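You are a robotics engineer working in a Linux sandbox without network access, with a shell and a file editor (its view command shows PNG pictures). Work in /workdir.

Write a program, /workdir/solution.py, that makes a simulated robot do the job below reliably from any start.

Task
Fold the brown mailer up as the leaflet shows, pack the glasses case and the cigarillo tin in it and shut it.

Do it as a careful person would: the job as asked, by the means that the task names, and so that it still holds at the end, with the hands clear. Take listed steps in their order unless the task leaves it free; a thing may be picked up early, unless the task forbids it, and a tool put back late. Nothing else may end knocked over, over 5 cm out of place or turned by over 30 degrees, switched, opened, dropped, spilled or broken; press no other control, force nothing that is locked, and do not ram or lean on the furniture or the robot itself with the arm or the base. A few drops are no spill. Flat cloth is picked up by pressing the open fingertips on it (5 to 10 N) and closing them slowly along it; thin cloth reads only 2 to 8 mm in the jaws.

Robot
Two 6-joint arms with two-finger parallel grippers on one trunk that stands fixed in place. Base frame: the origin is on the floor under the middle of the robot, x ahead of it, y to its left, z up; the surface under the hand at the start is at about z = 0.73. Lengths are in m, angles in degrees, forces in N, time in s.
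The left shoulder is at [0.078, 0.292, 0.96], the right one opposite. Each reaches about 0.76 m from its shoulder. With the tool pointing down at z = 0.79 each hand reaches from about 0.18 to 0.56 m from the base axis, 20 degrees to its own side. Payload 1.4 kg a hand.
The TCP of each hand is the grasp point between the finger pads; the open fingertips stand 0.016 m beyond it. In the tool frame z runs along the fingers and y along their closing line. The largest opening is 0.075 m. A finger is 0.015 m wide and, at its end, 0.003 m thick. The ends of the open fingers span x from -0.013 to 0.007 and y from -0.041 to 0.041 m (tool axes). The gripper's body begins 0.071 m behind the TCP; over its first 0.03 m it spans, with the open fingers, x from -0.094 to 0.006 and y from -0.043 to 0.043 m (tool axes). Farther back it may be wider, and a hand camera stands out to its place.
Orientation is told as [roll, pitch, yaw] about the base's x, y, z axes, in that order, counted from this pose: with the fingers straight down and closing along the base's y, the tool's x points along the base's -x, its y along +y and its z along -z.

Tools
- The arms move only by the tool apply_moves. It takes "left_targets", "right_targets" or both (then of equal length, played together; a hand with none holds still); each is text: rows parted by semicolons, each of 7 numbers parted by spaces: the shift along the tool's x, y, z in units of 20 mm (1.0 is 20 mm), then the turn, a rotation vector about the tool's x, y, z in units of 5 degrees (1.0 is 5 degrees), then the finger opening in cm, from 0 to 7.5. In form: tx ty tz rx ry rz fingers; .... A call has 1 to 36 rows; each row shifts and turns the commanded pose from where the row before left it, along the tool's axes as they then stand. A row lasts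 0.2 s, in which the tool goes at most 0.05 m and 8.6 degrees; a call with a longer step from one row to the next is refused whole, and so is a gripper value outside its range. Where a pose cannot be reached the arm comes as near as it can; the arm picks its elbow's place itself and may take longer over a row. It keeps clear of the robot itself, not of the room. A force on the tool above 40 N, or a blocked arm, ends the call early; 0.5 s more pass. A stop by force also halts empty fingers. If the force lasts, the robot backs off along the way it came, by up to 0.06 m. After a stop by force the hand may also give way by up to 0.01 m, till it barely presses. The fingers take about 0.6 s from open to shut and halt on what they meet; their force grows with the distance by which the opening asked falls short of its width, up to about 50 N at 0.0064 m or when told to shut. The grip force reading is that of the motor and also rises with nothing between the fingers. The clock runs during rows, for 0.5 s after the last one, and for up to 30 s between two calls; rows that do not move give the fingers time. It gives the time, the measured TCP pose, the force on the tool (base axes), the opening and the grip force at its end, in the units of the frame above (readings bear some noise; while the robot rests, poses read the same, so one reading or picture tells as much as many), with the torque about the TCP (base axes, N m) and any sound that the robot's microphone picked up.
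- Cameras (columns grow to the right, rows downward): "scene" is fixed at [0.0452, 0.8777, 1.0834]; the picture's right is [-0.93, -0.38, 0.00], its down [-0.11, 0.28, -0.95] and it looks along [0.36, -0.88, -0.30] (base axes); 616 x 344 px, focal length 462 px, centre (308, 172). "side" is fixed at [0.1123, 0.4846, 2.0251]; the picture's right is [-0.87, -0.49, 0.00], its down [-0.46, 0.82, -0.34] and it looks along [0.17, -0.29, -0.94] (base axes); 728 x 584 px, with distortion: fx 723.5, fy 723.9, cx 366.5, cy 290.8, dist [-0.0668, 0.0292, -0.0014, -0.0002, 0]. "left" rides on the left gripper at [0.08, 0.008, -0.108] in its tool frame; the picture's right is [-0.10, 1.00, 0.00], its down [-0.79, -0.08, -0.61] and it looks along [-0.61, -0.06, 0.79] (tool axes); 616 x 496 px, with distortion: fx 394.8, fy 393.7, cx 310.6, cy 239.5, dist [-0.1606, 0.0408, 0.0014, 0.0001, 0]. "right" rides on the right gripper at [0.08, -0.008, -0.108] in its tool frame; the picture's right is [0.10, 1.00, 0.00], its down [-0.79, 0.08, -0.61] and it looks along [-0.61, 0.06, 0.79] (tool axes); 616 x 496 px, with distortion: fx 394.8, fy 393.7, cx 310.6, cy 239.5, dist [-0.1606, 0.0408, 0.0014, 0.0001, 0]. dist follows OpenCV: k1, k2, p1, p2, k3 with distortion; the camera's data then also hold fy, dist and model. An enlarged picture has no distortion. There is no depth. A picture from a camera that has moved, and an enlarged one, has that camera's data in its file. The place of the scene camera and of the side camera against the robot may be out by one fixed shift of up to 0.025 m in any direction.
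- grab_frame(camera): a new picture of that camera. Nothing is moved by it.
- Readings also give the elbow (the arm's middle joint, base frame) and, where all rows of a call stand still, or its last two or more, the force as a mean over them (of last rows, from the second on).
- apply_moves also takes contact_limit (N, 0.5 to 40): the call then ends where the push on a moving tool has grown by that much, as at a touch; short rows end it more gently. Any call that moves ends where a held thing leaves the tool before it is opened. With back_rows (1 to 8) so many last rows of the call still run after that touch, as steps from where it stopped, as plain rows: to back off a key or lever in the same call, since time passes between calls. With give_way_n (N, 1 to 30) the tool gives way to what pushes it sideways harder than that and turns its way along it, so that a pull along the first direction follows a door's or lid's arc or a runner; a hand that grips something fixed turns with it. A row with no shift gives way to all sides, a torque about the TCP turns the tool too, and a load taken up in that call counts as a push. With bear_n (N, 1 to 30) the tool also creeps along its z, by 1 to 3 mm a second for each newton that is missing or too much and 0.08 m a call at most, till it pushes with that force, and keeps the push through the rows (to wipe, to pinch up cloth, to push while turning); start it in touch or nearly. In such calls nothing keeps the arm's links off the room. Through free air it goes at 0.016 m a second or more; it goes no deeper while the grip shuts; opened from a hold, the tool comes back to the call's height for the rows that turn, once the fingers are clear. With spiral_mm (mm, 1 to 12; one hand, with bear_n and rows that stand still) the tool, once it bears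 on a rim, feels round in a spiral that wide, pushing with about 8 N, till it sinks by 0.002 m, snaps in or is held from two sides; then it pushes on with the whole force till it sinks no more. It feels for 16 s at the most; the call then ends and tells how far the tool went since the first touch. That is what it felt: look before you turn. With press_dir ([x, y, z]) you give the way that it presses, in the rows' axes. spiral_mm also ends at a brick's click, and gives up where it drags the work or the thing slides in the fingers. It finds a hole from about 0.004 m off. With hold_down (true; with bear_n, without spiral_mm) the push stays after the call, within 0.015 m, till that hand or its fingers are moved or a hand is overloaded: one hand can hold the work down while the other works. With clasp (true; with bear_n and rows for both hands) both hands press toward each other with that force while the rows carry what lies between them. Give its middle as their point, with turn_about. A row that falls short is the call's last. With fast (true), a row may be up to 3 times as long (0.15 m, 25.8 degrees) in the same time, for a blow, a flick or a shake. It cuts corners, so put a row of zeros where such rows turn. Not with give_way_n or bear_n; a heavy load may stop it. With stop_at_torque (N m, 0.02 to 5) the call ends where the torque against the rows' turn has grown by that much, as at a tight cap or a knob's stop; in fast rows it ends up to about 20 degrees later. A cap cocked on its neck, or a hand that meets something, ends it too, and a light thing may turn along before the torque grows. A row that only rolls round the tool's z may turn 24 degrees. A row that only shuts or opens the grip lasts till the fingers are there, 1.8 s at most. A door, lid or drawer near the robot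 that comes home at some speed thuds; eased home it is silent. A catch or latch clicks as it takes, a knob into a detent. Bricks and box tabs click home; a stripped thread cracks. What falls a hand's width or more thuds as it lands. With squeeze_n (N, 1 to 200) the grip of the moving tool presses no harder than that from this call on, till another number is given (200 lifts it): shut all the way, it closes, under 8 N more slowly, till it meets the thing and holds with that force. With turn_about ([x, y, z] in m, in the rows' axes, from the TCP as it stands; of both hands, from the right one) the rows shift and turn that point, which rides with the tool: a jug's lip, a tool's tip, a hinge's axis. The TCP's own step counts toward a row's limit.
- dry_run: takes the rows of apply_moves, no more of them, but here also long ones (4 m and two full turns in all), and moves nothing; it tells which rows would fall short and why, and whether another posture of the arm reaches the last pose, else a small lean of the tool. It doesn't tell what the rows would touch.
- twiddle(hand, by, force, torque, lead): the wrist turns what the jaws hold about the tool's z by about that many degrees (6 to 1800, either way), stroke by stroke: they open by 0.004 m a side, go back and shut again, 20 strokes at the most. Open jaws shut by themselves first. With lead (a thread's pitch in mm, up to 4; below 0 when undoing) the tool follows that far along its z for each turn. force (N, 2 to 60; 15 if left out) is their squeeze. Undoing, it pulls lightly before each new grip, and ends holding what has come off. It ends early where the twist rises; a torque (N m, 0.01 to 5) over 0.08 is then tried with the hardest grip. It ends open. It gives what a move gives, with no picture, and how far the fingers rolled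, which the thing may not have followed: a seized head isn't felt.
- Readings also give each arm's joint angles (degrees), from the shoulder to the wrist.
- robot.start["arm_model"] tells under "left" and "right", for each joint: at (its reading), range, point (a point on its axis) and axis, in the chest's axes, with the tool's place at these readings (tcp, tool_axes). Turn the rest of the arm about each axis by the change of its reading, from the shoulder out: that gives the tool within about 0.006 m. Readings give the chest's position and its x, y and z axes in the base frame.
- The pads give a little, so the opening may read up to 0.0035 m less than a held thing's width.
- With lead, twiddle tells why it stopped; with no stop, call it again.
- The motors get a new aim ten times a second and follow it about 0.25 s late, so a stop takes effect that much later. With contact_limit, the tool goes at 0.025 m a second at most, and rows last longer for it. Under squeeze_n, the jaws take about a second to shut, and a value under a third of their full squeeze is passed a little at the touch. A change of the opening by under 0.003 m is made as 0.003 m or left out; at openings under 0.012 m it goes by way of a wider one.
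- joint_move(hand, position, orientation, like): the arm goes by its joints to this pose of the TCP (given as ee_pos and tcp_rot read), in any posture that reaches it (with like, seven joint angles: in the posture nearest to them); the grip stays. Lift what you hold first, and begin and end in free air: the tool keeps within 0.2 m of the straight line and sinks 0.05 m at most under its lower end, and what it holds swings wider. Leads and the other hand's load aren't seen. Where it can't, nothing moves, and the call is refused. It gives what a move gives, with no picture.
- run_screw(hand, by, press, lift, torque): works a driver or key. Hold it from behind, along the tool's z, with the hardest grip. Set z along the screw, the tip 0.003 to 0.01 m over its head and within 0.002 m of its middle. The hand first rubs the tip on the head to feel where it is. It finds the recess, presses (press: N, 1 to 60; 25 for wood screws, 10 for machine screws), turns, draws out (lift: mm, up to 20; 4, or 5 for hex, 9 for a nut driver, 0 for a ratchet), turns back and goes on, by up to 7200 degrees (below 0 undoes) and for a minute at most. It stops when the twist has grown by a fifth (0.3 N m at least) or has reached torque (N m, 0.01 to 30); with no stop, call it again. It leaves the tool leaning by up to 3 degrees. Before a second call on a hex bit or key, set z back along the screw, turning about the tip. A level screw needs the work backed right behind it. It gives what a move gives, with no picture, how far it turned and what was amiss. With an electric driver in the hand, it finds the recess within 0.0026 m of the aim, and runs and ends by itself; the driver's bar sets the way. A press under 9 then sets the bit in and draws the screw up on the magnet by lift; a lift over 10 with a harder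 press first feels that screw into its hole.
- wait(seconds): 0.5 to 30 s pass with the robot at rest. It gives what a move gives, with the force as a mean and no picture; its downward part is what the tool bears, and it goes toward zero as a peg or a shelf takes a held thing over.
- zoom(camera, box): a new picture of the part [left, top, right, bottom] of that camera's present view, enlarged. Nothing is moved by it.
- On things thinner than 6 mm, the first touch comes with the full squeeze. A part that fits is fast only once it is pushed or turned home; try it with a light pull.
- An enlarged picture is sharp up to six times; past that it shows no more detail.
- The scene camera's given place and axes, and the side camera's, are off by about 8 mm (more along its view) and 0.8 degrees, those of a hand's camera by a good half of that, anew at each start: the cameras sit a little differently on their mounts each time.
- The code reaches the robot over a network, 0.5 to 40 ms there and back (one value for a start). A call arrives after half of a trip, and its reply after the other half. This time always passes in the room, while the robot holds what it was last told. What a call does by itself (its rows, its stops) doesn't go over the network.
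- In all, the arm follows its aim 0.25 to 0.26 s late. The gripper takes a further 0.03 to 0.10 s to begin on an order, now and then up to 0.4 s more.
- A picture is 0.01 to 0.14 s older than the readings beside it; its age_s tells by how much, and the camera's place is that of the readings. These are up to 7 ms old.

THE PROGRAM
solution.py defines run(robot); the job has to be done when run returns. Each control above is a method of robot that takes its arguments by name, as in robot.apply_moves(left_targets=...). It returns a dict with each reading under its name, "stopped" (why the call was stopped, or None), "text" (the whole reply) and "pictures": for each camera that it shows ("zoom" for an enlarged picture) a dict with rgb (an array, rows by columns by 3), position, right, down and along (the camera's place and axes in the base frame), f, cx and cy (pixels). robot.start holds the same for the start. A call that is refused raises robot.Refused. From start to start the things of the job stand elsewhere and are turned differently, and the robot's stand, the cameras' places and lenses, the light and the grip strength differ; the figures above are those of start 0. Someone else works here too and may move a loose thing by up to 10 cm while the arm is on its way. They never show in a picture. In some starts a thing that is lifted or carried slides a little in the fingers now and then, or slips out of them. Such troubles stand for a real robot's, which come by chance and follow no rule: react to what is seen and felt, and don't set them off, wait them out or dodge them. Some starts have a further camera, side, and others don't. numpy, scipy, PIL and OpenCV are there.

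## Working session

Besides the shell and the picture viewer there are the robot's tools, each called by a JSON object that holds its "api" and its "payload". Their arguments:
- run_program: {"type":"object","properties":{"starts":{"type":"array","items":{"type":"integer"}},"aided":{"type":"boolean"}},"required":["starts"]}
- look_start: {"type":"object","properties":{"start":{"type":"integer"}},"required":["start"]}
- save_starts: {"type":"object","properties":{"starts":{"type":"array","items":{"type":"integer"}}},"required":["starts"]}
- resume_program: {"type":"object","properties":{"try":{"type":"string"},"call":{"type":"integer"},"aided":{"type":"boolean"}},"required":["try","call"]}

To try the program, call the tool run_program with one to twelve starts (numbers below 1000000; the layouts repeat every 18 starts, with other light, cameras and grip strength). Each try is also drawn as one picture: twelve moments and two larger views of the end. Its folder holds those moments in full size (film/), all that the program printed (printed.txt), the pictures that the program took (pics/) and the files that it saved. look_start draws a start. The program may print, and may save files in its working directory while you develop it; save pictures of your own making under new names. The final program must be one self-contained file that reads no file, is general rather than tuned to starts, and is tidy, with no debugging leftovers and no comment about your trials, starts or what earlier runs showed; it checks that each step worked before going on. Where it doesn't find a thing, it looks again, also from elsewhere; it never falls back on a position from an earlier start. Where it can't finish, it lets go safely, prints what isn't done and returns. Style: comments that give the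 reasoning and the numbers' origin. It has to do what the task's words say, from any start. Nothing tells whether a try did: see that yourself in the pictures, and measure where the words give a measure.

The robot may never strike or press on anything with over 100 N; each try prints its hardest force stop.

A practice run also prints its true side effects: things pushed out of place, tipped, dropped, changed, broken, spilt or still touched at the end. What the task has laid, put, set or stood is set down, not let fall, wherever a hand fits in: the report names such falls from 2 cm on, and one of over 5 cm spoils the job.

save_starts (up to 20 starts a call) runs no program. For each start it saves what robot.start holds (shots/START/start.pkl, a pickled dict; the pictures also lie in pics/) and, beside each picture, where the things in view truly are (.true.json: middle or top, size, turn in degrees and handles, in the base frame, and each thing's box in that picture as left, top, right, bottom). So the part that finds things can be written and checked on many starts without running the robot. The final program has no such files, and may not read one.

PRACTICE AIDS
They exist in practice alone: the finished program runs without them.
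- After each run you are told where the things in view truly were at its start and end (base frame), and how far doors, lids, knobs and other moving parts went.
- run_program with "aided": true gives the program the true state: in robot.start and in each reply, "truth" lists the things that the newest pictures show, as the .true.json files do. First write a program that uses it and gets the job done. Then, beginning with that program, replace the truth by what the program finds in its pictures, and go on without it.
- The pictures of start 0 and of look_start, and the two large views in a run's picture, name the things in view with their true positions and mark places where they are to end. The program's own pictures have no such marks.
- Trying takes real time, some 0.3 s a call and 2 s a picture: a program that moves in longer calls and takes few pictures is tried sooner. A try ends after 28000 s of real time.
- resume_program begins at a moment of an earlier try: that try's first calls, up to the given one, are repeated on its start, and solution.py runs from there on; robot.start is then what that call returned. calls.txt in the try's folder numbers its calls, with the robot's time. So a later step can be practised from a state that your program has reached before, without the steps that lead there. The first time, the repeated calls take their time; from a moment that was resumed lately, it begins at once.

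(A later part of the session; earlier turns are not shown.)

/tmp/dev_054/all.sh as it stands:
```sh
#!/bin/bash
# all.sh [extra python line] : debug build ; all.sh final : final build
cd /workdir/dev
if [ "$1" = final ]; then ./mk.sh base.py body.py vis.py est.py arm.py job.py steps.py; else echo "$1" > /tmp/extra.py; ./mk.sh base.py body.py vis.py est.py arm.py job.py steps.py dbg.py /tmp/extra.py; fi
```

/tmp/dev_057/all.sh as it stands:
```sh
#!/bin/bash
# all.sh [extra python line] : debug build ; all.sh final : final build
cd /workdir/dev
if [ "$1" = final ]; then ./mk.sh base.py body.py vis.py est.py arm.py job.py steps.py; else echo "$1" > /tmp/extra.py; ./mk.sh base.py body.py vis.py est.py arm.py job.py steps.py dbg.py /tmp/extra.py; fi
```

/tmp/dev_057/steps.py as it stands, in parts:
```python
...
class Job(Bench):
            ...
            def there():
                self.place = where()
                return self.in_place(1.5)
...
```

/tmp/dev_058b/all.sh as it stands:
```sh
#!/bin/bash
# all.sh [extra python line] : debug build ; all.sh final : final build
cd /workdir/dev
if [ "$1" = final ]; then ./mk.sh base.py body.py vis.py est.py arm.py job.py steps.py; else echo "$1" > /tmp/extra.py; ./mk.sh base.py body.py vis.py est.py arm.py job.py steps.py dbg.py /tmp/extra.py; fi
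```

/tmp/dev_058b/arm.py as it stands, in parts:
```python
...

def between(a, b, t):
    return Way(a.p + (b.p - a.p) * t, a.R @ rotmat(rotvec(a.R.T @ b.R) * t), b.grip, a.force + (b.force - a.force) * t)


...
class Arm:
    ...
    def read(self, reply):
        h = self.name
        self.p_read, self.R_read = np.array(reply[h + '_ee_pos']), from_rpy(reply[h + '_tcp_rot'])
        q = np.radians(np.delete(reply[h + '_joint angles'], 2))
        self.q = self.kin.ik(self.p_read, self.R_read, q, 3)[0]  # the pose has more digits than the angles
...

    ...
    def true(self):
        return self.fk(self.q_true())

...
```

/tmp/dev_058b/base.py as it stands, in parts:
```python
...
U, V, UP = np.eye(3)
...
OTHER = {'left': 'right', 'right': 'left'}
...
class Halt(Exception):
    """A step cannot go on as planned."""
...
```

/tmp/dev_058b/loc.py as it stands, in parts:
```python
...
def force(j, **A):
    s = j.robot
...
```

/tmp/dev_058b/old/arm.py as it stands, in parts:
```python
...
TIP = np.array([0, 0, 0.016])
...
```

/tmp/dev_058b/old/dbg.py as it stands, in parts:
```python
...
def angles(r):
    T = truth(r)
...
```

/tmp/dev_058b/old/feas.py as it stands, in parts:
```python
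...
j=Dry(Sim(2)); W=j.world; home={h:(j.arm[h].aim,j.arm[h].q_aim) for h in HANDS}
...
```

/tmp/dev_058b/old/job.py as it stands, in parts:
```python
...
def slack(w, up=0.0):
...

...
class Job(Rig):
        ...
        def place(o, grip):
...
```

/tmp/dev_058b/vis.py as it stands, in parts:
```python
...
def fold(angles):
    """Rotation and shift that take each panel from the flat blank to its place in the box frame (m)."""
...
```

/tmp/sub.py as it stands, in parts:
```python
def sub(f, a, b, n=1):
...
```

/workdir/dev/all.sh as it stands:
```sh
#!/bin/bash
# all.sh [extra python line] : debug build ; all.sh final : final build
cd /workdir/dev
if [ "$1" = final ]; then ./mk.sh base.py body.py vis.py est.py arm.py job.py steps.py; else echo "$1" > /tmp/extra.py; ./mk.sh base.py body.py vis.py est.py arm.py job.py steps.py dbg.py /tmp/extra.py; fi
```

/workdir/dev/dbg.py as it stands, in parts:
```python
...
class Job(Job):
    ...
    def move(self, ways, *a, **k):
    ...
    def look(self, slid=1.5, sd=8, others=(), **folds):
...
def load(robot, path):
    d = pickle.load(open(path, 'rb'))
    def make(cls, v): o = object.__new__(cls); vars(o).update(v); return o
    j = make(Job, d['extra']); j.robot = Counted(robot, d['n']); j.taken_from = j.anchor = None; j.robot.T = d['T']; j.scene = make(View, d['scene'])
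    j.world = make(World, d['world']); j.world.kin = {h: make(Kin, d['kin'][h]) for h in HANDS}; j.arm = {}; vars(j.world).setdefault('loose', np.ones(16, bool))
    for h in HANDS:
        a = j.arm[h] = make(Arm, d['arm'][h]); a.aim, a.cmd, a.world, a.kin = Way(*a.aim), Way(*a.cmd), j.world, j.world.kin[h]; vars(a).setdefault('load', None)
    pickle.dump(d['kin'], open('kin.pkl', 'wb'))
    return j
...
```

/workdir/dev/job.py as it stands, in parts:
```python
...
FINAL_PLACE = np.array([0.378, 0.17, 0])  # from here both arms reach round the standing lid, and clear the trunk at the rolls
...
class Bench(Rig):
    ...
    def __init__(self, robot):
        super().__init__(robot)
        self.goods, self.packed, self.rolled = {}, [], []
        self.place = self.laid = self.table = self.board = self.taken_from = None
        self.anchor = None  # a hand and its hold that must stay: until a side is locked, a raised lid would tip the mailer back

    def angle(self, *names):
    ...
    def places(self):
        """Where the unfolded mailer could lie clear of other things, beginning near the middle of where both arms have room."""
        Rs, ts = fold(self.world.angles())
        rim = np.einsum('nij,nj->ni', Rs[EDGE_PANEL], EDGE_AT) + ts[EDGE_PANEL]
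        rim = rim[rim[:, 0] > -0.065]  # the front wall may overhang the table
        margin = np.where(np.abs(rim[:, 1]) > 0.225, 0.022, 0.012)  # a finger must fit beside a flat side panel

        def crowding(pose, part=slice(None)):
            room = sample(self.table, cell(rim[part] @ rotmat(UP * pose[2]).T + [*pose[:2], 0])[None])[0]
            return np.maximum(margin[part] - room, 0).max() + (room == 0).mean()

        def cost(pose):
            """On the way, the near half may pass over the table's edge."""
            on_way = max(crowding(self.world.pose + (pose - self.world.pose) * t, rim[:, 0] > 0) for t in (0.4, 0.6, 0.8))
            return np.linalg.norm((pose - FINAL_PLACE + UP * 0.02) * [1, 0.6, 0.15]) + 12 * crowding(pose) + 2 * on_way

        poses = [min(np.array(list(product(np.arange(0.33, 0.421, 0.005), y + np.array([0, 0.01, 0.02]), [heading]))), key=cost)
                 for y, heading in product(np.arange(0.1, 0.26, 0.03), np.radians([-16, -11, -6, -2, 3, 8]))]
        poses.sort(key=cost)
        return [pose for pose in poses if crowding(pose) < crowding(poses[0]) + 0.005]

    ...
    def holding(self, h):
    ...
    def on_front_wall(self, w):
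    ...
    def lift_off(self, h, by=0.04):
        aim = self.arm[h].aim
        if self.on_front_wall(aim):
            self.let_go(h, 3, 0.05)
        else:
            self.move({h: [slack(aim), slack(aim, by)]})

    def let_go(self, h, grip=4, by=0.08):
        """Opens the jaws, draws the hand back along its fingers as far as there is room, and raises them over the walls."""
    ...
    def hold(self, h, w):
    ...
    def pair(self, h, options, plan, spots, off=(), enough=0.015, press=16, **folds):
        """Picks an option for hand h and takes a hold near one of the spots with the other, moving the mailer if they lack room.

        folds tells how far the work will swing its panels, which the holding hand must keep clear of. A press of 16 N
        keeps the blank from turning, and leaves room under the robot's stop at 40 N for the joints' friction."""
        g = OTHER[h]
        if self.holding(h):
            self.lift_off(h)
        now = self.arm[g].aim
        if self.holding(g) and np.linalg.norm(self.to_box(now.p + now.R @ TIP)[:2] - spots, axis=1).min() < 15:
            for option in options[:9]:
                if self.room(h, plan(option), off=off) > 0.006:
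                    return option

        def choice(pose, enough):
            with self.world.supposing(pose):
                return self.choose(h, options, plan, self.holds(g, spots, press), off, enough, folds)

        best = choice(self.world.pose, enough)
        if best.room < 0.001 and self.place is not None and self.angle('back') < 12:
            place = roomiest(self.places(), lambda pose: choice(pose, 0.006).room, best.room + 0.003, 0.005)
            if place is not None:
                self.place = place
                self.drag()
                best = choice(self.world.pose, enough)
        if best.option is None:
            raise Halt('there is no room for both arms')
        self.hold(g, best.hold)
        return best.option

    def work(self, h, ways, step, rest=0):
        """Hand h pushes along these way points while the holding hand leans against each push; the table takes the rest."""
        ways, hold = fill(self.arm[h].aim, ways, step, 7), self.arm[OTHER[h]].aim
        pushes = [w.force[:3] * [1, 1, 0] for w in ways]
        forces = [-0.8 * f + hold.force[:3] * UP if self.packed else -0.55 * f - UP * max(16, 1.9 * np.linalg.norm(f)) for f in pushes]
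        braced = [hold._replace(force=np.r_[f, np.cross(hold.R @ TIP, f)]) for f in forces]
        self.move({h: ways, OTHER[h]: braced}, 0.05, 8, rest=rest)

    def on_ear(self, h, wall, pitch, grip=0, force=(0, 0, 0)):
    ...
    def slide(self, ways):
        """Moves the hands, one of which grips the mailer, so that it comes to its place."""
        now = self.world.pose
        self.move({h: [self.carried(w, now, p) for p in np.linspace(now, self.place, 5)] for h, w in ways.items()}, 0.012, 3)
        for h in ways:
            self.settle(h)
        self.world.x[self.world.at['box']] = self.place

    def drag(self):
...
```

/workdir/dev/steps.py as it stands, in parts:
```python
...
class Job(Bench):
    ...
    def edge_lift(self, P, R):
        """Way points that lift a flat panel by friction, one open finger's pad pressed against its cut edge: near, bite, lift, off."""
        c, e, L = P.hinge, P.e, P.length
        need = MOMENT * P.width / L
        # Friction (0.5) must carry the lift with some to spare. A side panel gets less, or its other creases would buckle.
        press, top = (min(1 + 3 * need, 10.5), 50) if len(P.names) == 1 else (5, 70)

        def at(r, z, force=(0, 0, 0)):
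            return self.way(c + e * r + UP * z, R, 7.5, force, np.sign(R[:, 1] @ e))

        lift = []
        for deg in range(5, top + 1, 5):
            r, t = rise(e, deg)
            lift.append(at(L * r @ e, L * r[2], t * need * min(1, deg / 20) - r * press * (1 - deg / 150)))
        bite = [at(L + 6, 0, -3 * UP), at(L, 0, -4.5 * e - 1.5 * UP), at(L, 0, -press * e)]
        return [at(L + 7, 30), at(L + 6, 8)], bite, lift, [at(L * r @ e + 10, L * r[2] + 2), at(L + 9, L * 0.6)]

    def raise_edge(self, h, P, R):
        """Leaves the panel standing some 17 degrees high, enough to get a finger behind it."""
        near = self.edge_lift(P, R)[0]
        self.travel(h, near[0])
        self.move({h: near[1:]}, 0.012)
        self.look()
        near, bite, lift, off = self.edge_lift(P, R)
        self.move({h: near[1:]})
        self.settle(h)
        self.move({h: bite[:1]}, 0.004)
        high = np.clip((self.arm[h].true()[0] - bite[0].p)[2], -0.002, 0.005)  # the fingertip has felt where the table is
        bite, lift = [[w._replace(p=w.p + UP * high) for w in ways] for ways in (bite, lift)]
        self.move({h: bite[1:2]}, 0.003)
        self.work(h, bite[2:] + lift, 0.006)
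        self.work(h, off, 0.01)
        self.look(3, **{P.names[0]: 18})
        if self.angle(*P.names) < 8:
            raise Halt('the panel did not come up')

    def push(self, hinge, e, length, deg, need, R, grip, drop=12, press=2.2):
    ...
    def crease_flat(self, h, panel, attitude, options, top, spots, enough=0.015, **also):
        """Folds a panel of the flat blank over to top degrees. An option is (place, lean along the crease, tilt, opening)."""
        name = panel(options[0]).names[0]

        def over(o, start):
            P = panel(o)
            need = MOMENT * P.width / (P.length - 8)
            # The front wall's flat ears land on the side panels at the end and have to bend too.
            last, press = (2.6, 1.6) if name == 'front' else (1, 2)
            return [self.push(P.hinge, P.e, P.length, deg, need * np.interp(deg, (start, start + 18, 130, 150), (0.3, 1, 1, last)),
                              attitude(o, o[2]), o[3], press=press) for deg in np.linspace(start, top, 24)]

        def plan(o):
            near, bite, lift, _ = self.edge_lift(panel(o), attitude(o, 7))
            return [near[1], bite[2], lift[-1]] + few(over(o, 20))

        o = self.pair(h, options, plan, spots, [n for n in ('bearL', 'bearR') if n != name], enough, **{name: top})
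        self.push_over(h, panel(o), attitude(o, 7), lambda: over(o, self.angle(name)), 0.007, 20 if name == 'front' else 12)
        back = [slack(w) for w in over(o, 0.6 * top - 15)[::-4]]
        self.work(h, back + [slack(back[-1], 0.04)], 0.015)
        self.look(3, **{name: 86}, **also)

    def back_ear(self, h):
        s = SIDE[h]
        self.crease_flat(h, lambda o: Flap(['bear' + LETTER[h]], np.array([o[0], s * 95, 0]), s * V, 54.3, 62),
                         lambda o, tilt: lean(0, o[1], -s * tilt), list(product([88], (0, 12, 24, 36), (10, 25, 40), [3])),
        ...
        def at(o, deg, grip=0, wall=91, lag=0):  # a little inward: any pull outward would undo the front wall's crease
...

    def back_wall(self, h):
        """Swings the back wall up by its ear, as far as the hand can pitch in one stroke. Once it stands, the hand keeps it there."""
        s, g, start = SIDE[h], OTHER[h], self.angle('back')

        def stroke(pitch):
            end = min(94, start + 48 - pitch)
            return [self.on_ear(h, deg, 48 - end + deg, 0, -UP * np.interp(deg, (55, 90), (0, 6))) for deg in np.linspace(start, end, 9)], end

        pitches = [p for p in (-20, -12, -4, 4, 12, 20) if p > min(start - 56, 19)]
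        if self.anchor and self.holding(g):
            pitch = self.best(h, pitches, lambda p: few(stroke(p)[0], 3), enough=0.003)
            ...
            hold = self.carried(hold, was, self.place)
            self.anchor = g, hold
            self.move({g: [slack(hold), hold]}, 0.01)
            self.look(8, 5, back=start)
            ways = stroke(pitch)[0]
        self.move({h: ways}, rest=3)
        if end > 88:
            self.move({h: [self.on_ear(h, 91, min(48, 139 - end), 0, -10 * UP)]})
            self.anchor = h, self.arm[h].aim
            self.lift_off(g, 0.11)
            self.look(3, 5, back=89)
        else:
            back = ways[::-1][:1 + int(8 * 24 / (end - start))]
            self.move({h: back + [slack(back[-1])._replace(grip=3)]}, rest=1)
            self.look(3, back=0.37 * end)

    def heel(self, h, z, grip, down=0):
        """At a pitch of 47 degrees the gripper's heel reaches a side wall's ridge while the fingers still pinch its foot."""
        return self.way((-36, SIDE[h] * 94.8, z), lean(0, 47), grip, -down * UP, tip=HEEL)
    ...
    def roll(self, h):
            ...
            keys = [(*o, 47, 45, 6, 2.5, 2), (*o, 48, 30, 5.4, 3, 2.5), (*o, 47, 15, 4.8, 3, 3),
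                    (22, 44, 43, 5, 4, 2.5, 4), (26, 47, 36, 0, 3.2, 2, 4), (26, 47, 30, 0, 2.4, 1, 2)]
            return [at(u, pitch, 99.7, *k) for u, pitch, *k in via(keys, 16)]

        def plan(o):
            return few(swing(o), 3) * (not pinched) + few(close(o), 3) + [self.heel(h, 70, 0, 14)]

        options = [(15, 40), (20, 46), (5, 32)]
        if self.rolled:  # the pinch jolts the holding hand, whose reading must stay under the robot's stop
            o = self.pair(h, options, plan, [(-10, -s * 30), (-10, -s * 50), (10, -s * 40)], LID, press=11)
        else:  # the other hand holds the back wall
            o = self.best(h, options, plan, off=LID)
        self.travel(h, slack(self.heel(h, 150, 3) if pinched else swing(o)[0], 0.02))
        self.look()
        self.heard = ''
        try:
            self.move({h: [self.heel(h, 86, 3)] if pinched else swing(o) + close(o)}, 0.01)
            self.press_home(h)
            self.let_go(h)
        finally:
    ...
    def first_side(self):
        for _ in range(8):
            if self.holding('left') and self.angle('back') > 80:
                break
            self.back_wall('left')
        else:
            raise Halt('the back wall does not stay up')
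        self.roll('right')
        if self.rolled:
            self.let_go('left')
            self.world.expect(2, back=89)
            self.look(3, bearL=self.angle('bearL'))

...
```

```bash
cd /workdir/dev; cp -r /workdir/dev /tmp/dev_060; cat > /tmp/e.py <<'EOF'
exec(open('/tmp/sub.py').read())
sub('steps.py', """        press, top = (min(1 + 3 * need, 10.5), 50) if len(P.names) == 1 else (5, 70)
""", """        press, top = (min(1 + 3.5 * need, 12.5), 50) if len(P.names) == 1 else (5, 70)
        press *= 1 + 0.1 * min(self.slips, 2)
""")
sub('steps.py', """        self.work(h, bite[2:] + lift, 0.006)
        self.work(h, off, 0.01)
        self.look(3, **{P.names[0]: 18})
        if self.angle(*P.names) < 8:
            raise Halt('the panel did not come up')
""", """        self.work(h, bite[2:] + lift, 0.004)
        self.work(h, off, 0.01)
        self.look(3, **{P.names[0]: 18})
        if self.angle(*P.names) < 8:
            self.slips += 1
            raise Halt('the panel did not come up')
        self.slips, holder = 0, self.arm[OTHER[h]]
        if np.linalg.norm((holder.true()[0] - holder.aim.p)[:2]) > 0.012:  # jolted out of place, it would be in the panel's way
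            self.move({OTHER[h]: [slack(holder.aim), slack(holder.aim, 0.012), slack(holder.aim), holder.aim]}, 0.01)
""")
sub('steps.py', """        self.look(3, **{name: 86}, **also)
""", """        self.look(3, **{name: 86}, **also)
        if self.angle(name) > 100:  # it has caught on the holding hand
            self.lift_off(OTHER[h], 0.09)
            self.look(3, 10, **{name: 86})
""")
sub('job.py', """-0.55 * f - UP * max(16, 1.9 * np.linalg.norm(f)) for f in pushes]""", """-0.55 * f - UP * np.clip(1.9 * np.linalg.norm(f), 16, 27)
                  for f in pushes]""")
sub('job.py', """        self.goods, self.packed, self.rolled = {}, [], []
""", """        self.goods, self.packed, self.rolled, self.slips = {}, [], [], 0
""")
sub('job.py', """self.place is not None and self.angle('back') < 12:""", """self.place is not None and not self.anchor and self.angle('lid') < 20:""")
sub('job.py', """        Rs, ts = fold(self.world.angles())
        rim =""", """        if self.rolled:
            return [FINAL_PLACE + V * 0.01]
        Rs, ts = fold(self.world.angles())
        rim =""")
sub('dbg.py', "j.taken_from = j.anchor = None;", "j.taken_from = j.anchor = None; vars(j).setdefault('slips', 0);")
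EOF
python3 /tmp/e.py; grep -n "slips" off.py feas.py; cat off.py; cat feas.py | head -40; awk '/^-- 9 /,/^-- 10 /' ../runs/059_start47/log.txt | grep -v "travel\|lift_off\|park" | cut -c1-190 | head -70
```

```text
# offline: load a real checkpoint for planning experiments
import sys, os, glob
os.chdir('/tmp')
for f in 'base body vis est arm job steps dbg'.split(): exec(compile(open('/workdir/dev/%s.py' % f).read(), f, 'exec'))
class Stop(Exception): pass
class Fake:
    start = {}; Refused = Stop
def ck(run, k):
    return load(Fake(), glob.glob('/workdir/runs/%s/s%d.pkl' % (run, k))[0])
def parts(j, h, ways, other=None):
    arm = j.arm[h]; kin = arm.kin; q = None
    for w in ways:
        q, err = arm.ik(w, q); o = arm.order(q, w.force); b, bo = arm.balls(q, w.grip), balls(kin, o, w.grip)
        d = np.linalg.norm(np.maximum(np.maximum(TRUNK[0][0] - bo[:, :3], bo[:, :3] - TRUNK[1][0]), 0), axis=-1) - bo[:, 3]
        print('  ', h, j.to_box(w.p).round(), 'err %.3f' % err, np.degrees(q).round(), 'beam %.0f/%.0f (ball %d)' % (off_trunk(b, 0) * 1000, d.min() * 1000, d.argmin()),
              '' if other is None else 'other %.0f/%.0f' % (apart(b, other.true) * 1000, apart(bo, other.ordered) * 1000))
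# planning feasibility of each step at a place, with the arm errors of real calibrations
exec(open('/workdir/dev/off.py').read())
STATES = [('bearR', lambda j: j.back_ear('right'), dict(bearL=88)),
 ('front', lambda j: j.front_wall('left'), dict(bearR=88)),
 ('fearL', lambda j: j.front_ear('left'), dict(front=87, fearL=-16, fearR=-16)),
 ('sideL', lambda j: j.side_up('left', 44, 100), dict(fearL=85)),
 ('fearR', lambda j: j.front_ear('right'), dict(outerL=23, topL=40, innerL=5)),
 ('sideR', lambda j: j.side_up('right', 90, 112), dict(fearR=85)),
 ('back', lambda j: j.back_wall('left'), dict(outerR=48, topR=53, innerR=6))]
def probe(j, act):
    out = {}
    def hold(h, w): out['hold'] = (j.to_box(w.p + w.R @ TIP)[:2].round(), Rotation.from_matrix(j.world.frame()[0].T @ w.R @ R0.T).as_euler('xyz', degrees=True).round()); out['w'] = (h, w)
    def pair(h, options, plan, spots, off=(), *a, **k):
        o = Bench.pair(j, h, options, plan, spots, off, *a, **k); mine = j.sweep(h, plan(o), off); body = j.sweep(*[out['w'][0], [out['w'][1]]])
        out.update(o=o, spare=(mine.spare, body.spare + .005, gap(mine, body)), ways=plan(o)); raise Stop
    j.hold, j.pair = hold, pair
    try: act(j)
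    except Stop: pass
    except Halt: out['spare'] = (-.099,)
    return out
def setup(run, pose, **folds):
    j = ck(run, 1); W = j.world; W.x[W.at['box']] = [pose[0], pose[1], np.radians(pose[2])]; W.x[W.at['fold']] = 0; W.expect(1, **folds); return j
def table(run, pose, only=None, loud=False):
    folds, line = {}, ''
    for name, act, f in STATES:
        folds.update(f)
        if only and name not in only: continue
        r = probe(setup(run, pose, **folds), act)
        line += ' %s %3.0f%s' % (name, min(r['spare']) * 1000, 'mhg'[np.argmin(r['spare'])]) + (' %s %s\n' % (r.get('o'), r.get('hold')) if loud else '')
    return '%s %s:%s' % (run[4:], pose, line)
def many(jobs):
    from multiprocessing import Pool
    with Pool(8) as p:
        for l in p.starmap(table, jobs): print(l)
-- 9 raise the back wall and roll the right side #249
   hold right [-18. -27.   5.] [  2. -22.  58.]
409.1 #255 hold:1263 0.5s LOOK m0.94 box [1.6 1.3 0.3]  
412.1 #256 hold:1271 |  | r [-23 -28 7] e[-5 -1 3] g0 F[0 -3 22]
   option 12
415.9 #260 back_wall:1576 0.5s LOOK m0.94 box [ 1.5 -1.1  0.7]  
417.7 #261 back_wall:1578 |  | l [91 97 26] e[-5 2 -2] g30 F[1 1 1]
419.2 #262 back_wall:1579 | bearL=90 | l [93 96 26] e[-2 1 -3] g2 F[0 1 2]
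422.1 #263 back_wall:1593 | outerL=28 back=35 box 330 175 -2 t0 | l [70 97 41] e[-3 2 -4] g2 F[0 1 0]
424.4 #264 back_wall:1601 | bearL=86 back=11 | l [92 96 38] e[3 1 2] g30 F[-1 0 1]
424.4 #267 back_wall:1602 1.1s LOOK m0.94 box [1.3 1.3 0.3]  
   best -4
427.6 #268 back_wall:1578 |  | l [83 96 34] e[0 1 1] g30 F[-2 0 1]
428.9 #269 back_wall:1579 | bearL=89 | l [82 95 34] e[-1 0 1] g2 F[-3 1 1]
432.7 #271 slide:1338 | outerR=46 box 343 172 -1 t2 | l [99 92 33] e[-9 1 0] g2 F[-4 1 3] r [9 -34 24] e[0 -1 0] g0 F[-1 -5 0]
437.1 #275 back_wall:1590 | bearL=90 back=12 box 359 171 -2 t0 | r [-20 -28 4] e[-3 -1 0] g0 F[-1 0 22]
437.1 #278 back_wall:1591 1.2s LOOK m0.94 box [ 2.3  0.4 -0. ] bearL-3 
441.9 #279 back_wall:1593 | bearL=89 back=60 box 359 171 -1 t0 | l [43 97 37] e[-11 2 -9] g2 F[1 0 2]
443.8 #280 back_wall:1601 | bearL=86 back=20 box 359 171 -2 t0 | l [73 96 48] e[4 1 3] g30 F[-1 0 0]
443.8 #283 back_wall:1602 1.2s LOOK m0.92 box [0.7 0.8 0.7]  
   best -20
447.5 #284 back_wall:1578 |  | l [78 97 38] e[1 2 -1] g30 F[-5 -1 1]
448.8 #285 back_wall:1579 | bearL=89 box 359 171 -1 t0 | l [77 94 38] e[0 -1 -1] g2 F[-4 0 1]
452.6 #287 slide:1338 | outerR=45 box 366 171 0 t1 | l [85 94 39] e[-8 -1 0] g2 F[-4 0 1] r [-2 -32 23] e[-1 -1 -1] g0 F[-2 -4 1]
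458.5 #293 back_wall:1590 | bearL=90 box 370 171 0 t0 | r [-25 -31 4] e[-5 -2 -1] g0 F[-3 -2 20]
458.5 #296 back_wall:1591 1.2s LOOK m0.87 box [ 7.1 -0.8 -1.3] bearL-3 
464.2 #297 back_wall:1593 | bearL=88 back=82 box 367 172 2 t1 | l [10 100 19] e[-27 5 -20] g2 F[3 3 8]
466.2 #298 back_wall:1601 | bearL=86 back=30 box 369 172 1 t0 | l [50 95 42] e[1 0 -2] g30 F[-1 0 -1]
466.2 #301 back_wall:1602 1.3s LOOK m0.91 box [ 1.7  0.2 -0.4]  
   best -20
469.8 #302 back_wall:1578 |  | l [71 97 41] e[1 2 -1] g30 F[-4 0 1]
471.1 #303 back_wall:1579 | bearL=89 | l [69 95 42] e[-1 0 0] g2 F[-4 0 0]
474.9 #305 slide:1338 |  box 369 172 0 t1 | l [71 93 42] e[-7 1 0] g2 F[-5 2 3] r [-9 -32 26] e[-3 2 2] g0 F[-3 -3 0]
483.1 #314 back_wall:1590 | topR=62 outerR=36 bearL=90 box 371 173 -1 t0 | r [-17 -34 4] e[-4 -2 0] g0 F[-1 -3 19]
483.1 #317 back_wall:1591 1.1s LOOK m0.92 box [ 3.5  0.1 -0.6] bearR-3 topR-10 topL+3 outerR+10 bearL-3 
488.7 #318 back_wall:1593 | topR=53 fearL=84 bearL=88 back=83 box 368 174 1 t0 | l [17 99 23] e[-16 4 -13] g2 F[4 2 6]
489.6 #319 back_wall:1595 | back=80 | l [18 101 25] e[-17 6 -12] g2 F[-1 1 6]
492.9 #323 back_wall:1598 2.4s LOOK m0.79 box [ 1.5  0.5 -1.1] bearR-3 outerR+10 
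   best (15, 40)
500.8 #327 roll:1658 0.4s LOOK m0.89 box [ 1.7 -0.3 -0.8] bearR-3 outerR+5 
   STOP stopped in row 34 (right hand): the held thing left the tool; the commanded pose is now the measured one
509.7 #329 roll:1661 | innerR=98 bearR=89 topR=64 outerR=89 bearL=90 fearR=89 box 368 179 0 t0 | r [22 -79 37] e[-7 9 4] g23 F[-2 0 5]
511.6 #330 press_home:1612 | innerR=114 topR=66 outerR=90 bearL=88 back=81 box 370 177 2 t1 | r [28 -86 33] e[-4 9 1] g9 F[1 4 0]
512.9 #331 press_home:1616 |  box 370 176 2 t1 | r [28 -86 34] e[-4 9 12] g9 F[-3 0 9]
513.9 #332 press_home:1616 |  | r [28 -86 33] e[-4 8 13] g9 F[-4 -1 11]
514.8 #333 press_home:1616 |  | r [28 -86 34] e[-3 8 16] g9 F[-5 -1 13]
515.9 #334 press_home:1616 |  box 370 176 2 t0 | r [29 -85 33] e[-3 9 15] g8 F[-8 -1 18]
517.0 #335 press_home:1616 |  | r [29 -85 33] e[-3 10 15] g8 F[-9 -2 22]
518.1 #336 press_home:1616 |  | r [29 -85 32] e[-3 10 14] g9 F[-9 -1 27]
520.4 #337 press_home:1619 | back=82 box 371 176 2 t0 | r [31 -87 33] e[-1 8 10] g9 F[-2 1 3]
521.5 #338 press_home:1620 | innerR=110 topR=67 | r [31 -88 31] e[0 7 8] g16 F[0 2 0]
523.4 #339 press_home:1612 | innerR=112 topR=68 bearL=87 box 370 175 2 t1 | r [31 -88 30] e[-1 7 0] g8 F[1 3 0]
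524.5 #340 press_home:1616 |  box 370 175 2 t0 | r [30 -88 31] e[-1 7 9] g9 F[-4 0 6]
525.5 #341 press_home:1616 |  | r [30 -88 31] e[-1 7 11] g9 F[-3 0 8]
526.9 #342 press_home:1616 |  box 371 175 2 t0 | r [32 -87 30] e[0 8 12] g9 F[-3 -1 10]
528.0 #343 press_home:1616 |  box 370 175 2 t0 | r [31 -87 29] e[0 8 11] g9 F[-3 0 17]
529.1 #344 press_home:1616 | innerR=110 topR=70 | r [31 -86 28] e[-1 9 10] g9 F[-3 0 20]
530.2 #345 press_home:1616 | innerR=108 topR=72 | r [29 -87 26] e[-2 8 8] g9 F[-3 0 24]
532.3 #346 press_home:1619 |  box 370 174 2 t0 | r [32 -88 28] e[0 7 5] g9 F[0 2 1]
533.4 #347 press_home:1620 | topR=69 | r [32 -90 28] e[0 5 5] g16 F[0 1 0]
535.3 #348 press_home:1612 | innerR=110 box 370 173 2 t0 | r [31 -89 27] e[-1 6 0] g8 F[0 3 0]
536.4 #349 press_home:1616 |  | r [31 -89 28] e[-1 6 6] g9 F[-2 0 5]
537.3 #350 press_home:1616 |  | r [31 -89 28] e[-1 6 8] g9 F[-2 0 7]
538.2 #351 press_home:1616 | innerR=109 topR=71 | r [31 -88 28] e[-1 6 10] g9 F[-3 0 9]
539.4 #352 press_home:1616 |  | r [31 -88 28] e[-1 7 10] g9 F[-3 -1 14]
540.5 #353 press_home:1616 | innerR=107 topR=73 | r [31 -87 28] e[-1 8 10] g9 F[-3 1 22]
541.6 #354 press_home:1616 | innerR=105 topR=76 | r [29 -88 26] e[-3 6 8] g9 F[-4 1 25]
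543.7 #355 press_home:1619 |  box 370 173 3 t0 | r [32 -89 27] e[0 6 4] g9 F[1 3 0]
544.8 #356 press_home:1620 | innerR=103 | r [31 -91 27] e[0 4 4] g16 F[0 2 0]
546.7 #357 press_home:1612 | topR=77 box 370 172 2 t0 | r [30 -91 26] e[-2 4 -7] g9 F[1 4 0]
```

```bash
cd /workdir; for s in 36 37 38 39 40 41 48 50; do echo == $s; awk '/^-- 9 /,/^-- 10 /' runs/059_start$s/log.txt | grep  "back_wall:159[135]\|back_wall:1598" | sed 's/^ *[0-9.]* #[0-9]* back_wall//' | cut -c1-130 ; done; python3 dev/sum.py '059_*'
```

```text
== 36
:1593 | back=57 box 359 183 1 t0 | l [42 100 33] e[-13 5 -13] g2 F[3 2 -2]
:1591 1.1s LOOK m0.86 box [-0.1 -1.4 -0.2] bearL-5 topL+6 
:1593 | back=77 box 379 172 1 t0 | l [33 98 32] e[-10 3 -10] g2 F[4 1 0]
:1593 | bearL=89 back=86 box 376 172 3 t0 | l [28 97 28] e[-9 2 -10] g2 F[4 1 1]
:1593 | bearL=89 back=91 box 374 173 4 t0 | l [27 97 27] e[-6 2 -8] g2 F[6 1 6]
:1595 | back=88 | l [29 98 28] e[-6 3 -9] g2 F[1 0 2]
:1598 1.2s LOOK m0.93 box [ 0.5 -0.7  0.3] bearL-3 topL+6 
== 37
:1593 | back=50 box 349 258 9 t0 | l [53 98 37] e[-9 3 -9] g2 F[5 0 -4]
:1591 1.2s LOOK m0.82 box [ 0.4 -0.  -0.3] front+3 bearL-6 topL+3 
:1593 | back=72 box 367 193 3 t0 | l [35 98 32] e[-11 3 -11] g2 F[3 1 0]
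:1591 1.2s LOOK m0.82 box [ 0.5  0.6 -0. ] front+3 bearL-7 topL+4 
:1593 | back=91 bearL=89 lid=-2 box 372 170 0 t0 | l [24 96 26] e[-10 1 -10] g2 F[6 1 4]
:1595 | back=89 | l [25 96 27] e[-10 1 -10] g2 F[0 1 4]
:1598 1.2s LOOK m0.95 box [ 0.3 -0.3  0.4] front+4 bearL-6 topL+4 
== 38
:1593 | back=57 box 349 176 0 t0 | l [43 98 34] e[-13 3 -12] g2 F[5 1 -4]
:1591 1.1s LOOK m0.86 box [-0.5  1.9  0. ] bearL-5 topL+4 
:1593 | back=86 bearL=89 box 374 170 1 t0 | l [30 94 29] e[-7 -1 -10] g2 F[1 0 6]
:1593 | back=92 box 372 170 2 t0 | l [27 92 28] e[-6 -3 -8] g2 F[5 1 8]
:1595 | back=90 | l [29 94 29] e[-6 -1 -8] g2 F[0 -1 6]
:1598 1.2s LOOK m0.92 box [-0.3  0.8  0.2] bearL-4 topL+5 
== 39
:1593 | back=50 bearL=89 box 383 178 0 t0 | l [48 101 32] e[-13 6 -15] g2 F[5 1 -6]
:1593 | back=73 box 381 179 2 t0 | l [34 97 31] e[-12 2 -12] g2 F[3 1 1]
:1593 | back=85 bearL=88 box 379 181 3 t0 | l [27 96 28] e[-11 1 -11] g2 F[4 0 1]
:1591 1.1s LOOK m0.80 box [-1.1  0.3  0.2] topR+3 bearL-4 
:1593 | back=89 bearL=88 box 389 173 1 t0 | l [25 97 26] e[-9 2 -9] g2 F[6 1 5]
:1595 | back=86 | l [27 98 27] e[-9 3 -9] g2 F[2 1 4]
:1598 1.2s LOOK m0.93 box [-1.1  0.5 -0.1]  
== 40
:1591 1.2s LOOK m0.86 box [-1.1  0.3  0.7] bearL-7 
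:1593 | back=58 outerL=24 bearL=90 box 385 171 1 t0 | l [45 98 33] e[-11 3 -13] g2 F[4 0 -4]
:1593 | back=78 box 383 172 2 t0 | l [35 95 32] e[-7 0 -9] g2 F[2 1 3]
:1593 | back=92 box 382 173 3 t1 | l [29 94 29] e[-5 -1 -6] g2 F[5 0 8]
:1595 | back=89 box 382 173 3 t0 | l [30 95 29] e[-5 0 -8] g2 F[2 0 4]
:1598 1.4s LOOK m0.95 box [-1.2 -0.   0.1] bearL-7 
== 41
:1593 | back=51 box 376 173 3 t0 | l [57 98 36] e[-4 3 -10] g2 F[5 1 -5]
:1591 1.2s LOOK m0.87 box [1.4 3.4 0.3] topL+3 topR-4 bearR-3 
:1593 | back=75 box 390 165 1 t0 | l [42 95 35] e[-3 0 -8] g2 F[2 1 4]
:1591 1.2s LOOK m0.85 box [2.4 2.2 0.6] topL+3 topR-4 bearR-3 
:1593 | back=88 box 383 168 1 t0 | l [34 96 31] e[-3 1 -8] g2 F[2 1 4]
:1593 | back=92 box 382 168 1 t0 | l [31 94 27] e[-2 -1 -8] g2 F[5 -1 4]
:1595 | back=89 | l [33 95 28] e[-3 0 -9] g2 F[2 0 5]
:1598 1.3s LOOK m0.93 box [2.5 3.2 1. ]  
== 48
:1593 | bearL=90 back=57 box 377 175 0 t0 | l [43 101 32] e[-13 6 -14] g2 F[5 3 -5]
:1593 | back=78 box 375 176 2 t0 | l [33 96 33] e[-9 1 -9] g2 F[3 3 1]
:1593 | back=92 box 374 177 3 t0 | l [27 94 29] e[-7 -1 -7] g2 F[6 2 5]
:1595 | back=90 | l [28 95 29] e[-7 0 -8] g2 F[2 0 5]
:1598 1.3s LOOK m0.86 box [-0.3 -0.9 -0.5] topL+6 bearL-4 
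== 50
:1593 | bearL=89 back=56 box 377 208 1 t1 | l [39 101 31] e[-17 6 -15] g2 F[4 3 -5]
:1591 1.2s LOOK m0.85 box [-0.1  1.2  0.1] bearL-5 outerR+3 front+3 
:1593 | bearL=89 back=76 box 375 174 3 t0 | l [29 97 30] e[-14 2 -12] g2 F[2 2 3]
:1593 | bearL=88 back=90 box 372 175 5 t0 | l [23 96 27] e[-10 1 -8] g2 F[6 2 6]
:1595 | back=87 | l [25 96 28] e[-11 1 -9] g2 F[3 1 4]
:1598 1.2s LOOK m0.95 box [ 0.6  0.  -0.2] bearL-4 front+3 
059/36 front 87 R 49/54/8 2 90 L 22/43/4 1 83 box 378,174,7 380,174,6 374,174,5 4:the panel did not come
059/37 front 88 R 43/53/5 2 89 L 23/40/4 2 83 box 375,169,3 380,169,1 377,168,0 
059/38 front 85 R 48/51/10 2 90 L 24/37/8 2 85 box 375,171,4 379,170,3 372,163,3 4:the panel did not come
059/39 front 88 R 49/54/4 2 89 L 22/42/4 1 80 box 393,173,4 402,172,0 395,165,-2 11:stopped in row 10 (rig 15:the left arm cannot re 15:the left arm cannot re 15:the left arm cannot re
059/40 front 87 R 47/53/6 2 90 L 25/40/4 2 88 box 385,174,6 390,173,4 386,169,6 
059/41 front 85 R 49/43/23 2 80 L 20/46/4 1 88 box 383,172,3 389,173,0 390,173,-1 15:the left arm cannot re 15:the left arm cannot re 15:the left arm cannot re
059/42 front - R -/-/- - - L -/-/- - - box - - - 4:the panel did not come 4:the panel did not come 4:the panel did not come
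059/44 front - R -/-/- - - L -/-/- - - box - - - 4:the panel did not come 4:the panel did not come 4:the panel did not come
059/45 front 78 R 50/32/29 20 - L 20/41/8 - - box - - - 5:the left hand has miss
059/47 front 86 R 48/53/6 4 80 L 29/29/6 2 87 box 371,171,3 374,171,2 372,170,0 
059/48 front 87 R 49/54/5 1 79 L 28/38/4 2 89 box 377,177,5 384,176,3 380,176,3 4:the panel did not come 6:the panel did not come 8:the panel did not come
059/50 front 87 R 47/51/8 1 90 L 24/39/6 2 84 box 376,176,8 380,176,6 374,174,5 
```

```bash
cd /workdir/dev; cat > /tmp/e.py <<'EOF'
exec(open('/tmp/sub.py').read())
sub('arm.py', """def between(a, b, t):""", """def bearing(w, force):
    return w._replace(force=np.r_[force, np.cross(w.R @ TIP, force)])


def between(a, b, t):""")
sub('job.py', """        braced = [hold._replace(force=np.r_[f, np.cross(hold.R @ TIP, f)]) for f in forces]
        self.move({h: ways, OTHER[h]: braced}, 0.05, 8, rest=rest)
""", """        self.move({h: ways, OTHER[h]: [bearing(hold, f) for f in forces]}, 0.05, 8, rest=rest)
""")
sub('job.py', """        \"\"\"Moves the hands, one of which grips the mailer, so that it comes to its place.\"\"\"
        now = self.world.pose
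""", """        \"\"\"Moves the hands so that the mailer comes to its place. The left one grips it, and drags it with a newton or two.\"\"\"
        now, left, pull = self.world.pose, self.arm['left'], (self.place - self.world.pose) * [1, 1, 0]
        pull *= (1 + 0.4 * len(self.packed)) / max(np.linalg.norm(pull), 0.01)
        ways['left'] = bearing(ways['left'], ways['left'].force[:3] + pull)
""")
sub('job.py', """        self.world.x[self.world.at['box']] = self.place
""", """        self.world.x[self.world.at['box']] = self.place + (left.true()[0] - left.aim.p) * [1, 1, 0]
""")
sub('job.py', """        if self.on_front_wall(aim):
            self.let_go(h, 3, 0.05)""", """        if self.on_front_wall(aim) or self.anchor and self.anchor[0] == h == 'left':
            self.let_go(h, 3, 0.05)""")
sub('steps.py', """    def back_wall(self, h):
        \"\"\"Swings the back wall up by its ear, as far as the hand can pitch in one stroke. Once it stands, the hand keeps it there.\"\"\"
""", """    def back_wall(self, h, upright):
        \"\"\"Swings the back wall up by its ear, as far as the hand can pitch in one stroke. Once it is upright, the hand keeps it there.\"\"\"
""")
sub('steps.py', """            self.anchor = h, self.arm[h].aim
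            self.lift_off(g, 0.11)
            self.look(3, 5, back=89)
        else:
            back = ways[::-1][:1 + int(8 * 24 / (end - start))]
            self.move({h: back + [slack(back[-1])._replace(grip=3)]}, rest=1)
            self.look(3, back=0.37 * end)
""", """            self.look(3, 5, back=89)
            if self.angle('back') > upright:
                self.anchor = h, self.arm[h].aim
                return self.lift_off(g, 0.11)
        back = ways[::-1][:1 + int(8 * 24 / (end - start))]
        self.move({h: back + [slack(back[-1])._replace(grip=3)]}, rest=1)
        self.look(3, back=0.37 * end)
""")
sub('steps.py', """        for _ in range(8):
            if self.holding('left') and self.angle('back') > 80:
                break
            self.back_wall('left')
""", """        for upright in np.linspace(86, 76, 9):  # the ear may slip in the jaws: a new grip is tried before making do with less
            if self.holding('left') and self.angle('back') > 75:
                break
            self.back_wall('left', upright)
""")
EOF
python3 /tmp/e.py; sed -i "s/j.back_wall('left')/j.back_wall('left', 84)/" feas.py; grep -n "back_wall" /tmp/b1.py; python3 /tmp/f1.py 059_start{36,37,38,39,40,41,42,44,45,47,48,50} 2>&1 | cut -c1-220
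```

```text
15:        try: j.back_wall('left')
059_start36 0.6s [360. 180.  -2.] | bearR 15 | front 5 | fearL 15 (0,0,0) | sideL 15 | fearR 15 (15,62,0) | sideR 15 | back 15
059_start37 0.6s [350. 260.   8.] | bearR 15 | DRAG [350. 270. -11.] front 5 2s | fearL 15 (0,0,0) | sideL 15 | DRAG [350. 260.   8.] fearR 6 (15,62,7) 3s | sideR 15 | back 15
059_start38 0.5s [350. 170.  -2.] | bearR 15 | front 5 | fearL 15 (0,0,0) | sideL 15 | fearR 15 (0,62,13) | sideR 15 | back 13
059_start39 0.5s [385. 170.  -2.] | bearR 15 | front 5 | fearL 15 (0,0,0) | sideL 15 | fearR 15 (15,62,0) | sideR 15 | back 15
059_start40 0.6s [380. 170.  -2.] | bearR 15 | front 5 | fearL 15 (0,0,0) | sideL 15 | fearR 15 (15,62,0) | sideR 15 | back 15
059_start41 0.6s [380. 170.   3.] | bearR 15 | front 5 | fearL 15 (0,0,0) | sideL 15 | fearR 15 (15,50,0) | sideR 15 | back 15
059_start42 0.6s [370. 170.  -2.] | bearR 15 | front 5 | fearL 15 (0,0,0) | sideL 15 | fearR 15 (15,62,0) | sideR 15 | back 15
059_start44 0.6s [380. 170.  -2.] | bearR 15 | front 5 | fearL 15 (0,0,0) | sideL 15 | fearR 15 (15,62,0) | sideR 15 | back 15
059_start45 0.6s [365. 240.   3.] | bearR 15 | front 5 | fearL 15 (0,0,0) | sideL 15 | fearR 15 (15,72,7) | sideR 15 | back 15
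059_start47 0.5s [330. 170.  -2.] | bearR 15 | DRAG [330. 210. -16.] front 5 5s | fearL 15 (15,0,0) | sideL 15 | DRAG [330. 170.  -2.] fearR 8 (0,62,7) 3s | sideR 15 | back 9
059_start48 0.5s [380. 170.  -2.] | bearR 15 | front 5 | fearL 15 (0,0,0) | sideL 15 | fearR 15 (15,62,0) | sideR 15 | back 15
059_start50 0.5s [380. 200.  -2.] | bearR 15 | front 5 | fearL 15 (0,0,0) | sideL 15 | fearR 15 (15,62,0) | sideR 15 | back 15
```

```bash
cd /workdir; sed -i "s/j.back_wall('left')/j.back_wall('left', 84)/" /tmp/b1.py; python3 /tmp/b1.py 059_start47 059_start37 2>&1 | tail -8 | cut -c1-220; dev/all.sh 'FIX=False'; python3 -c "import ast;ast.parse(open('solution.py').read())"
```

```text
058_start11 [336. 200.   4.] -> 10 @[336. 200.   4.] | p4(4) HALT the left arm cannot reach [0.3 0.2 0.8]
058_start0 [363. 205.  -3.] -> 21 @[363. 205.  -3.] | p-12(19) -> 28 @[292. 144.   0.] | p20(-4) -> 20 @[297. 144.   0.] | HALT the left arm has no room to work
058_start7 [364. 215. -17.] -> 21 @[364. 215. -17.] | p-12(25) -> 28 @[302. 148.   0.] | p20(9) -> 20 @[307. 148.   0.] | p-4(-6) HALT the right arm cannot reach [0.5 0.2 0.8]
058_start10 [364. 182.  -2.] -> 21 @[364. 182.  -2.] | p-12(29) -> 28 @[291. 124.   0.] | HALT the left arm has no room to work
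058_start15 [382. 235.   2.] -> 21 @[382. 235.   2.] | p-12(21) -> 28 @[307. 174.   0.] | p12(8) -> 23 @[310. 174.   0.] | p4(7) -> 23 @[305. 174.   0.] | p12(10) HALT the right arm cannot reach [0.5 0.1 0.8]
058_start17 [394. 183.  -2.] -> 21 @[310. 126.  -2.] | HALT the left arm has no room to work
058_start14 [392. 175.  -2.] -> 18 @[392. 175.  -2.] | p-12(19) -> 27 @[392. 175.  -2.] | p-12(22) -> 31 @[392. 175.  -2.] | p-20(7) -> 89 @[392. 175.  -2.] |
```

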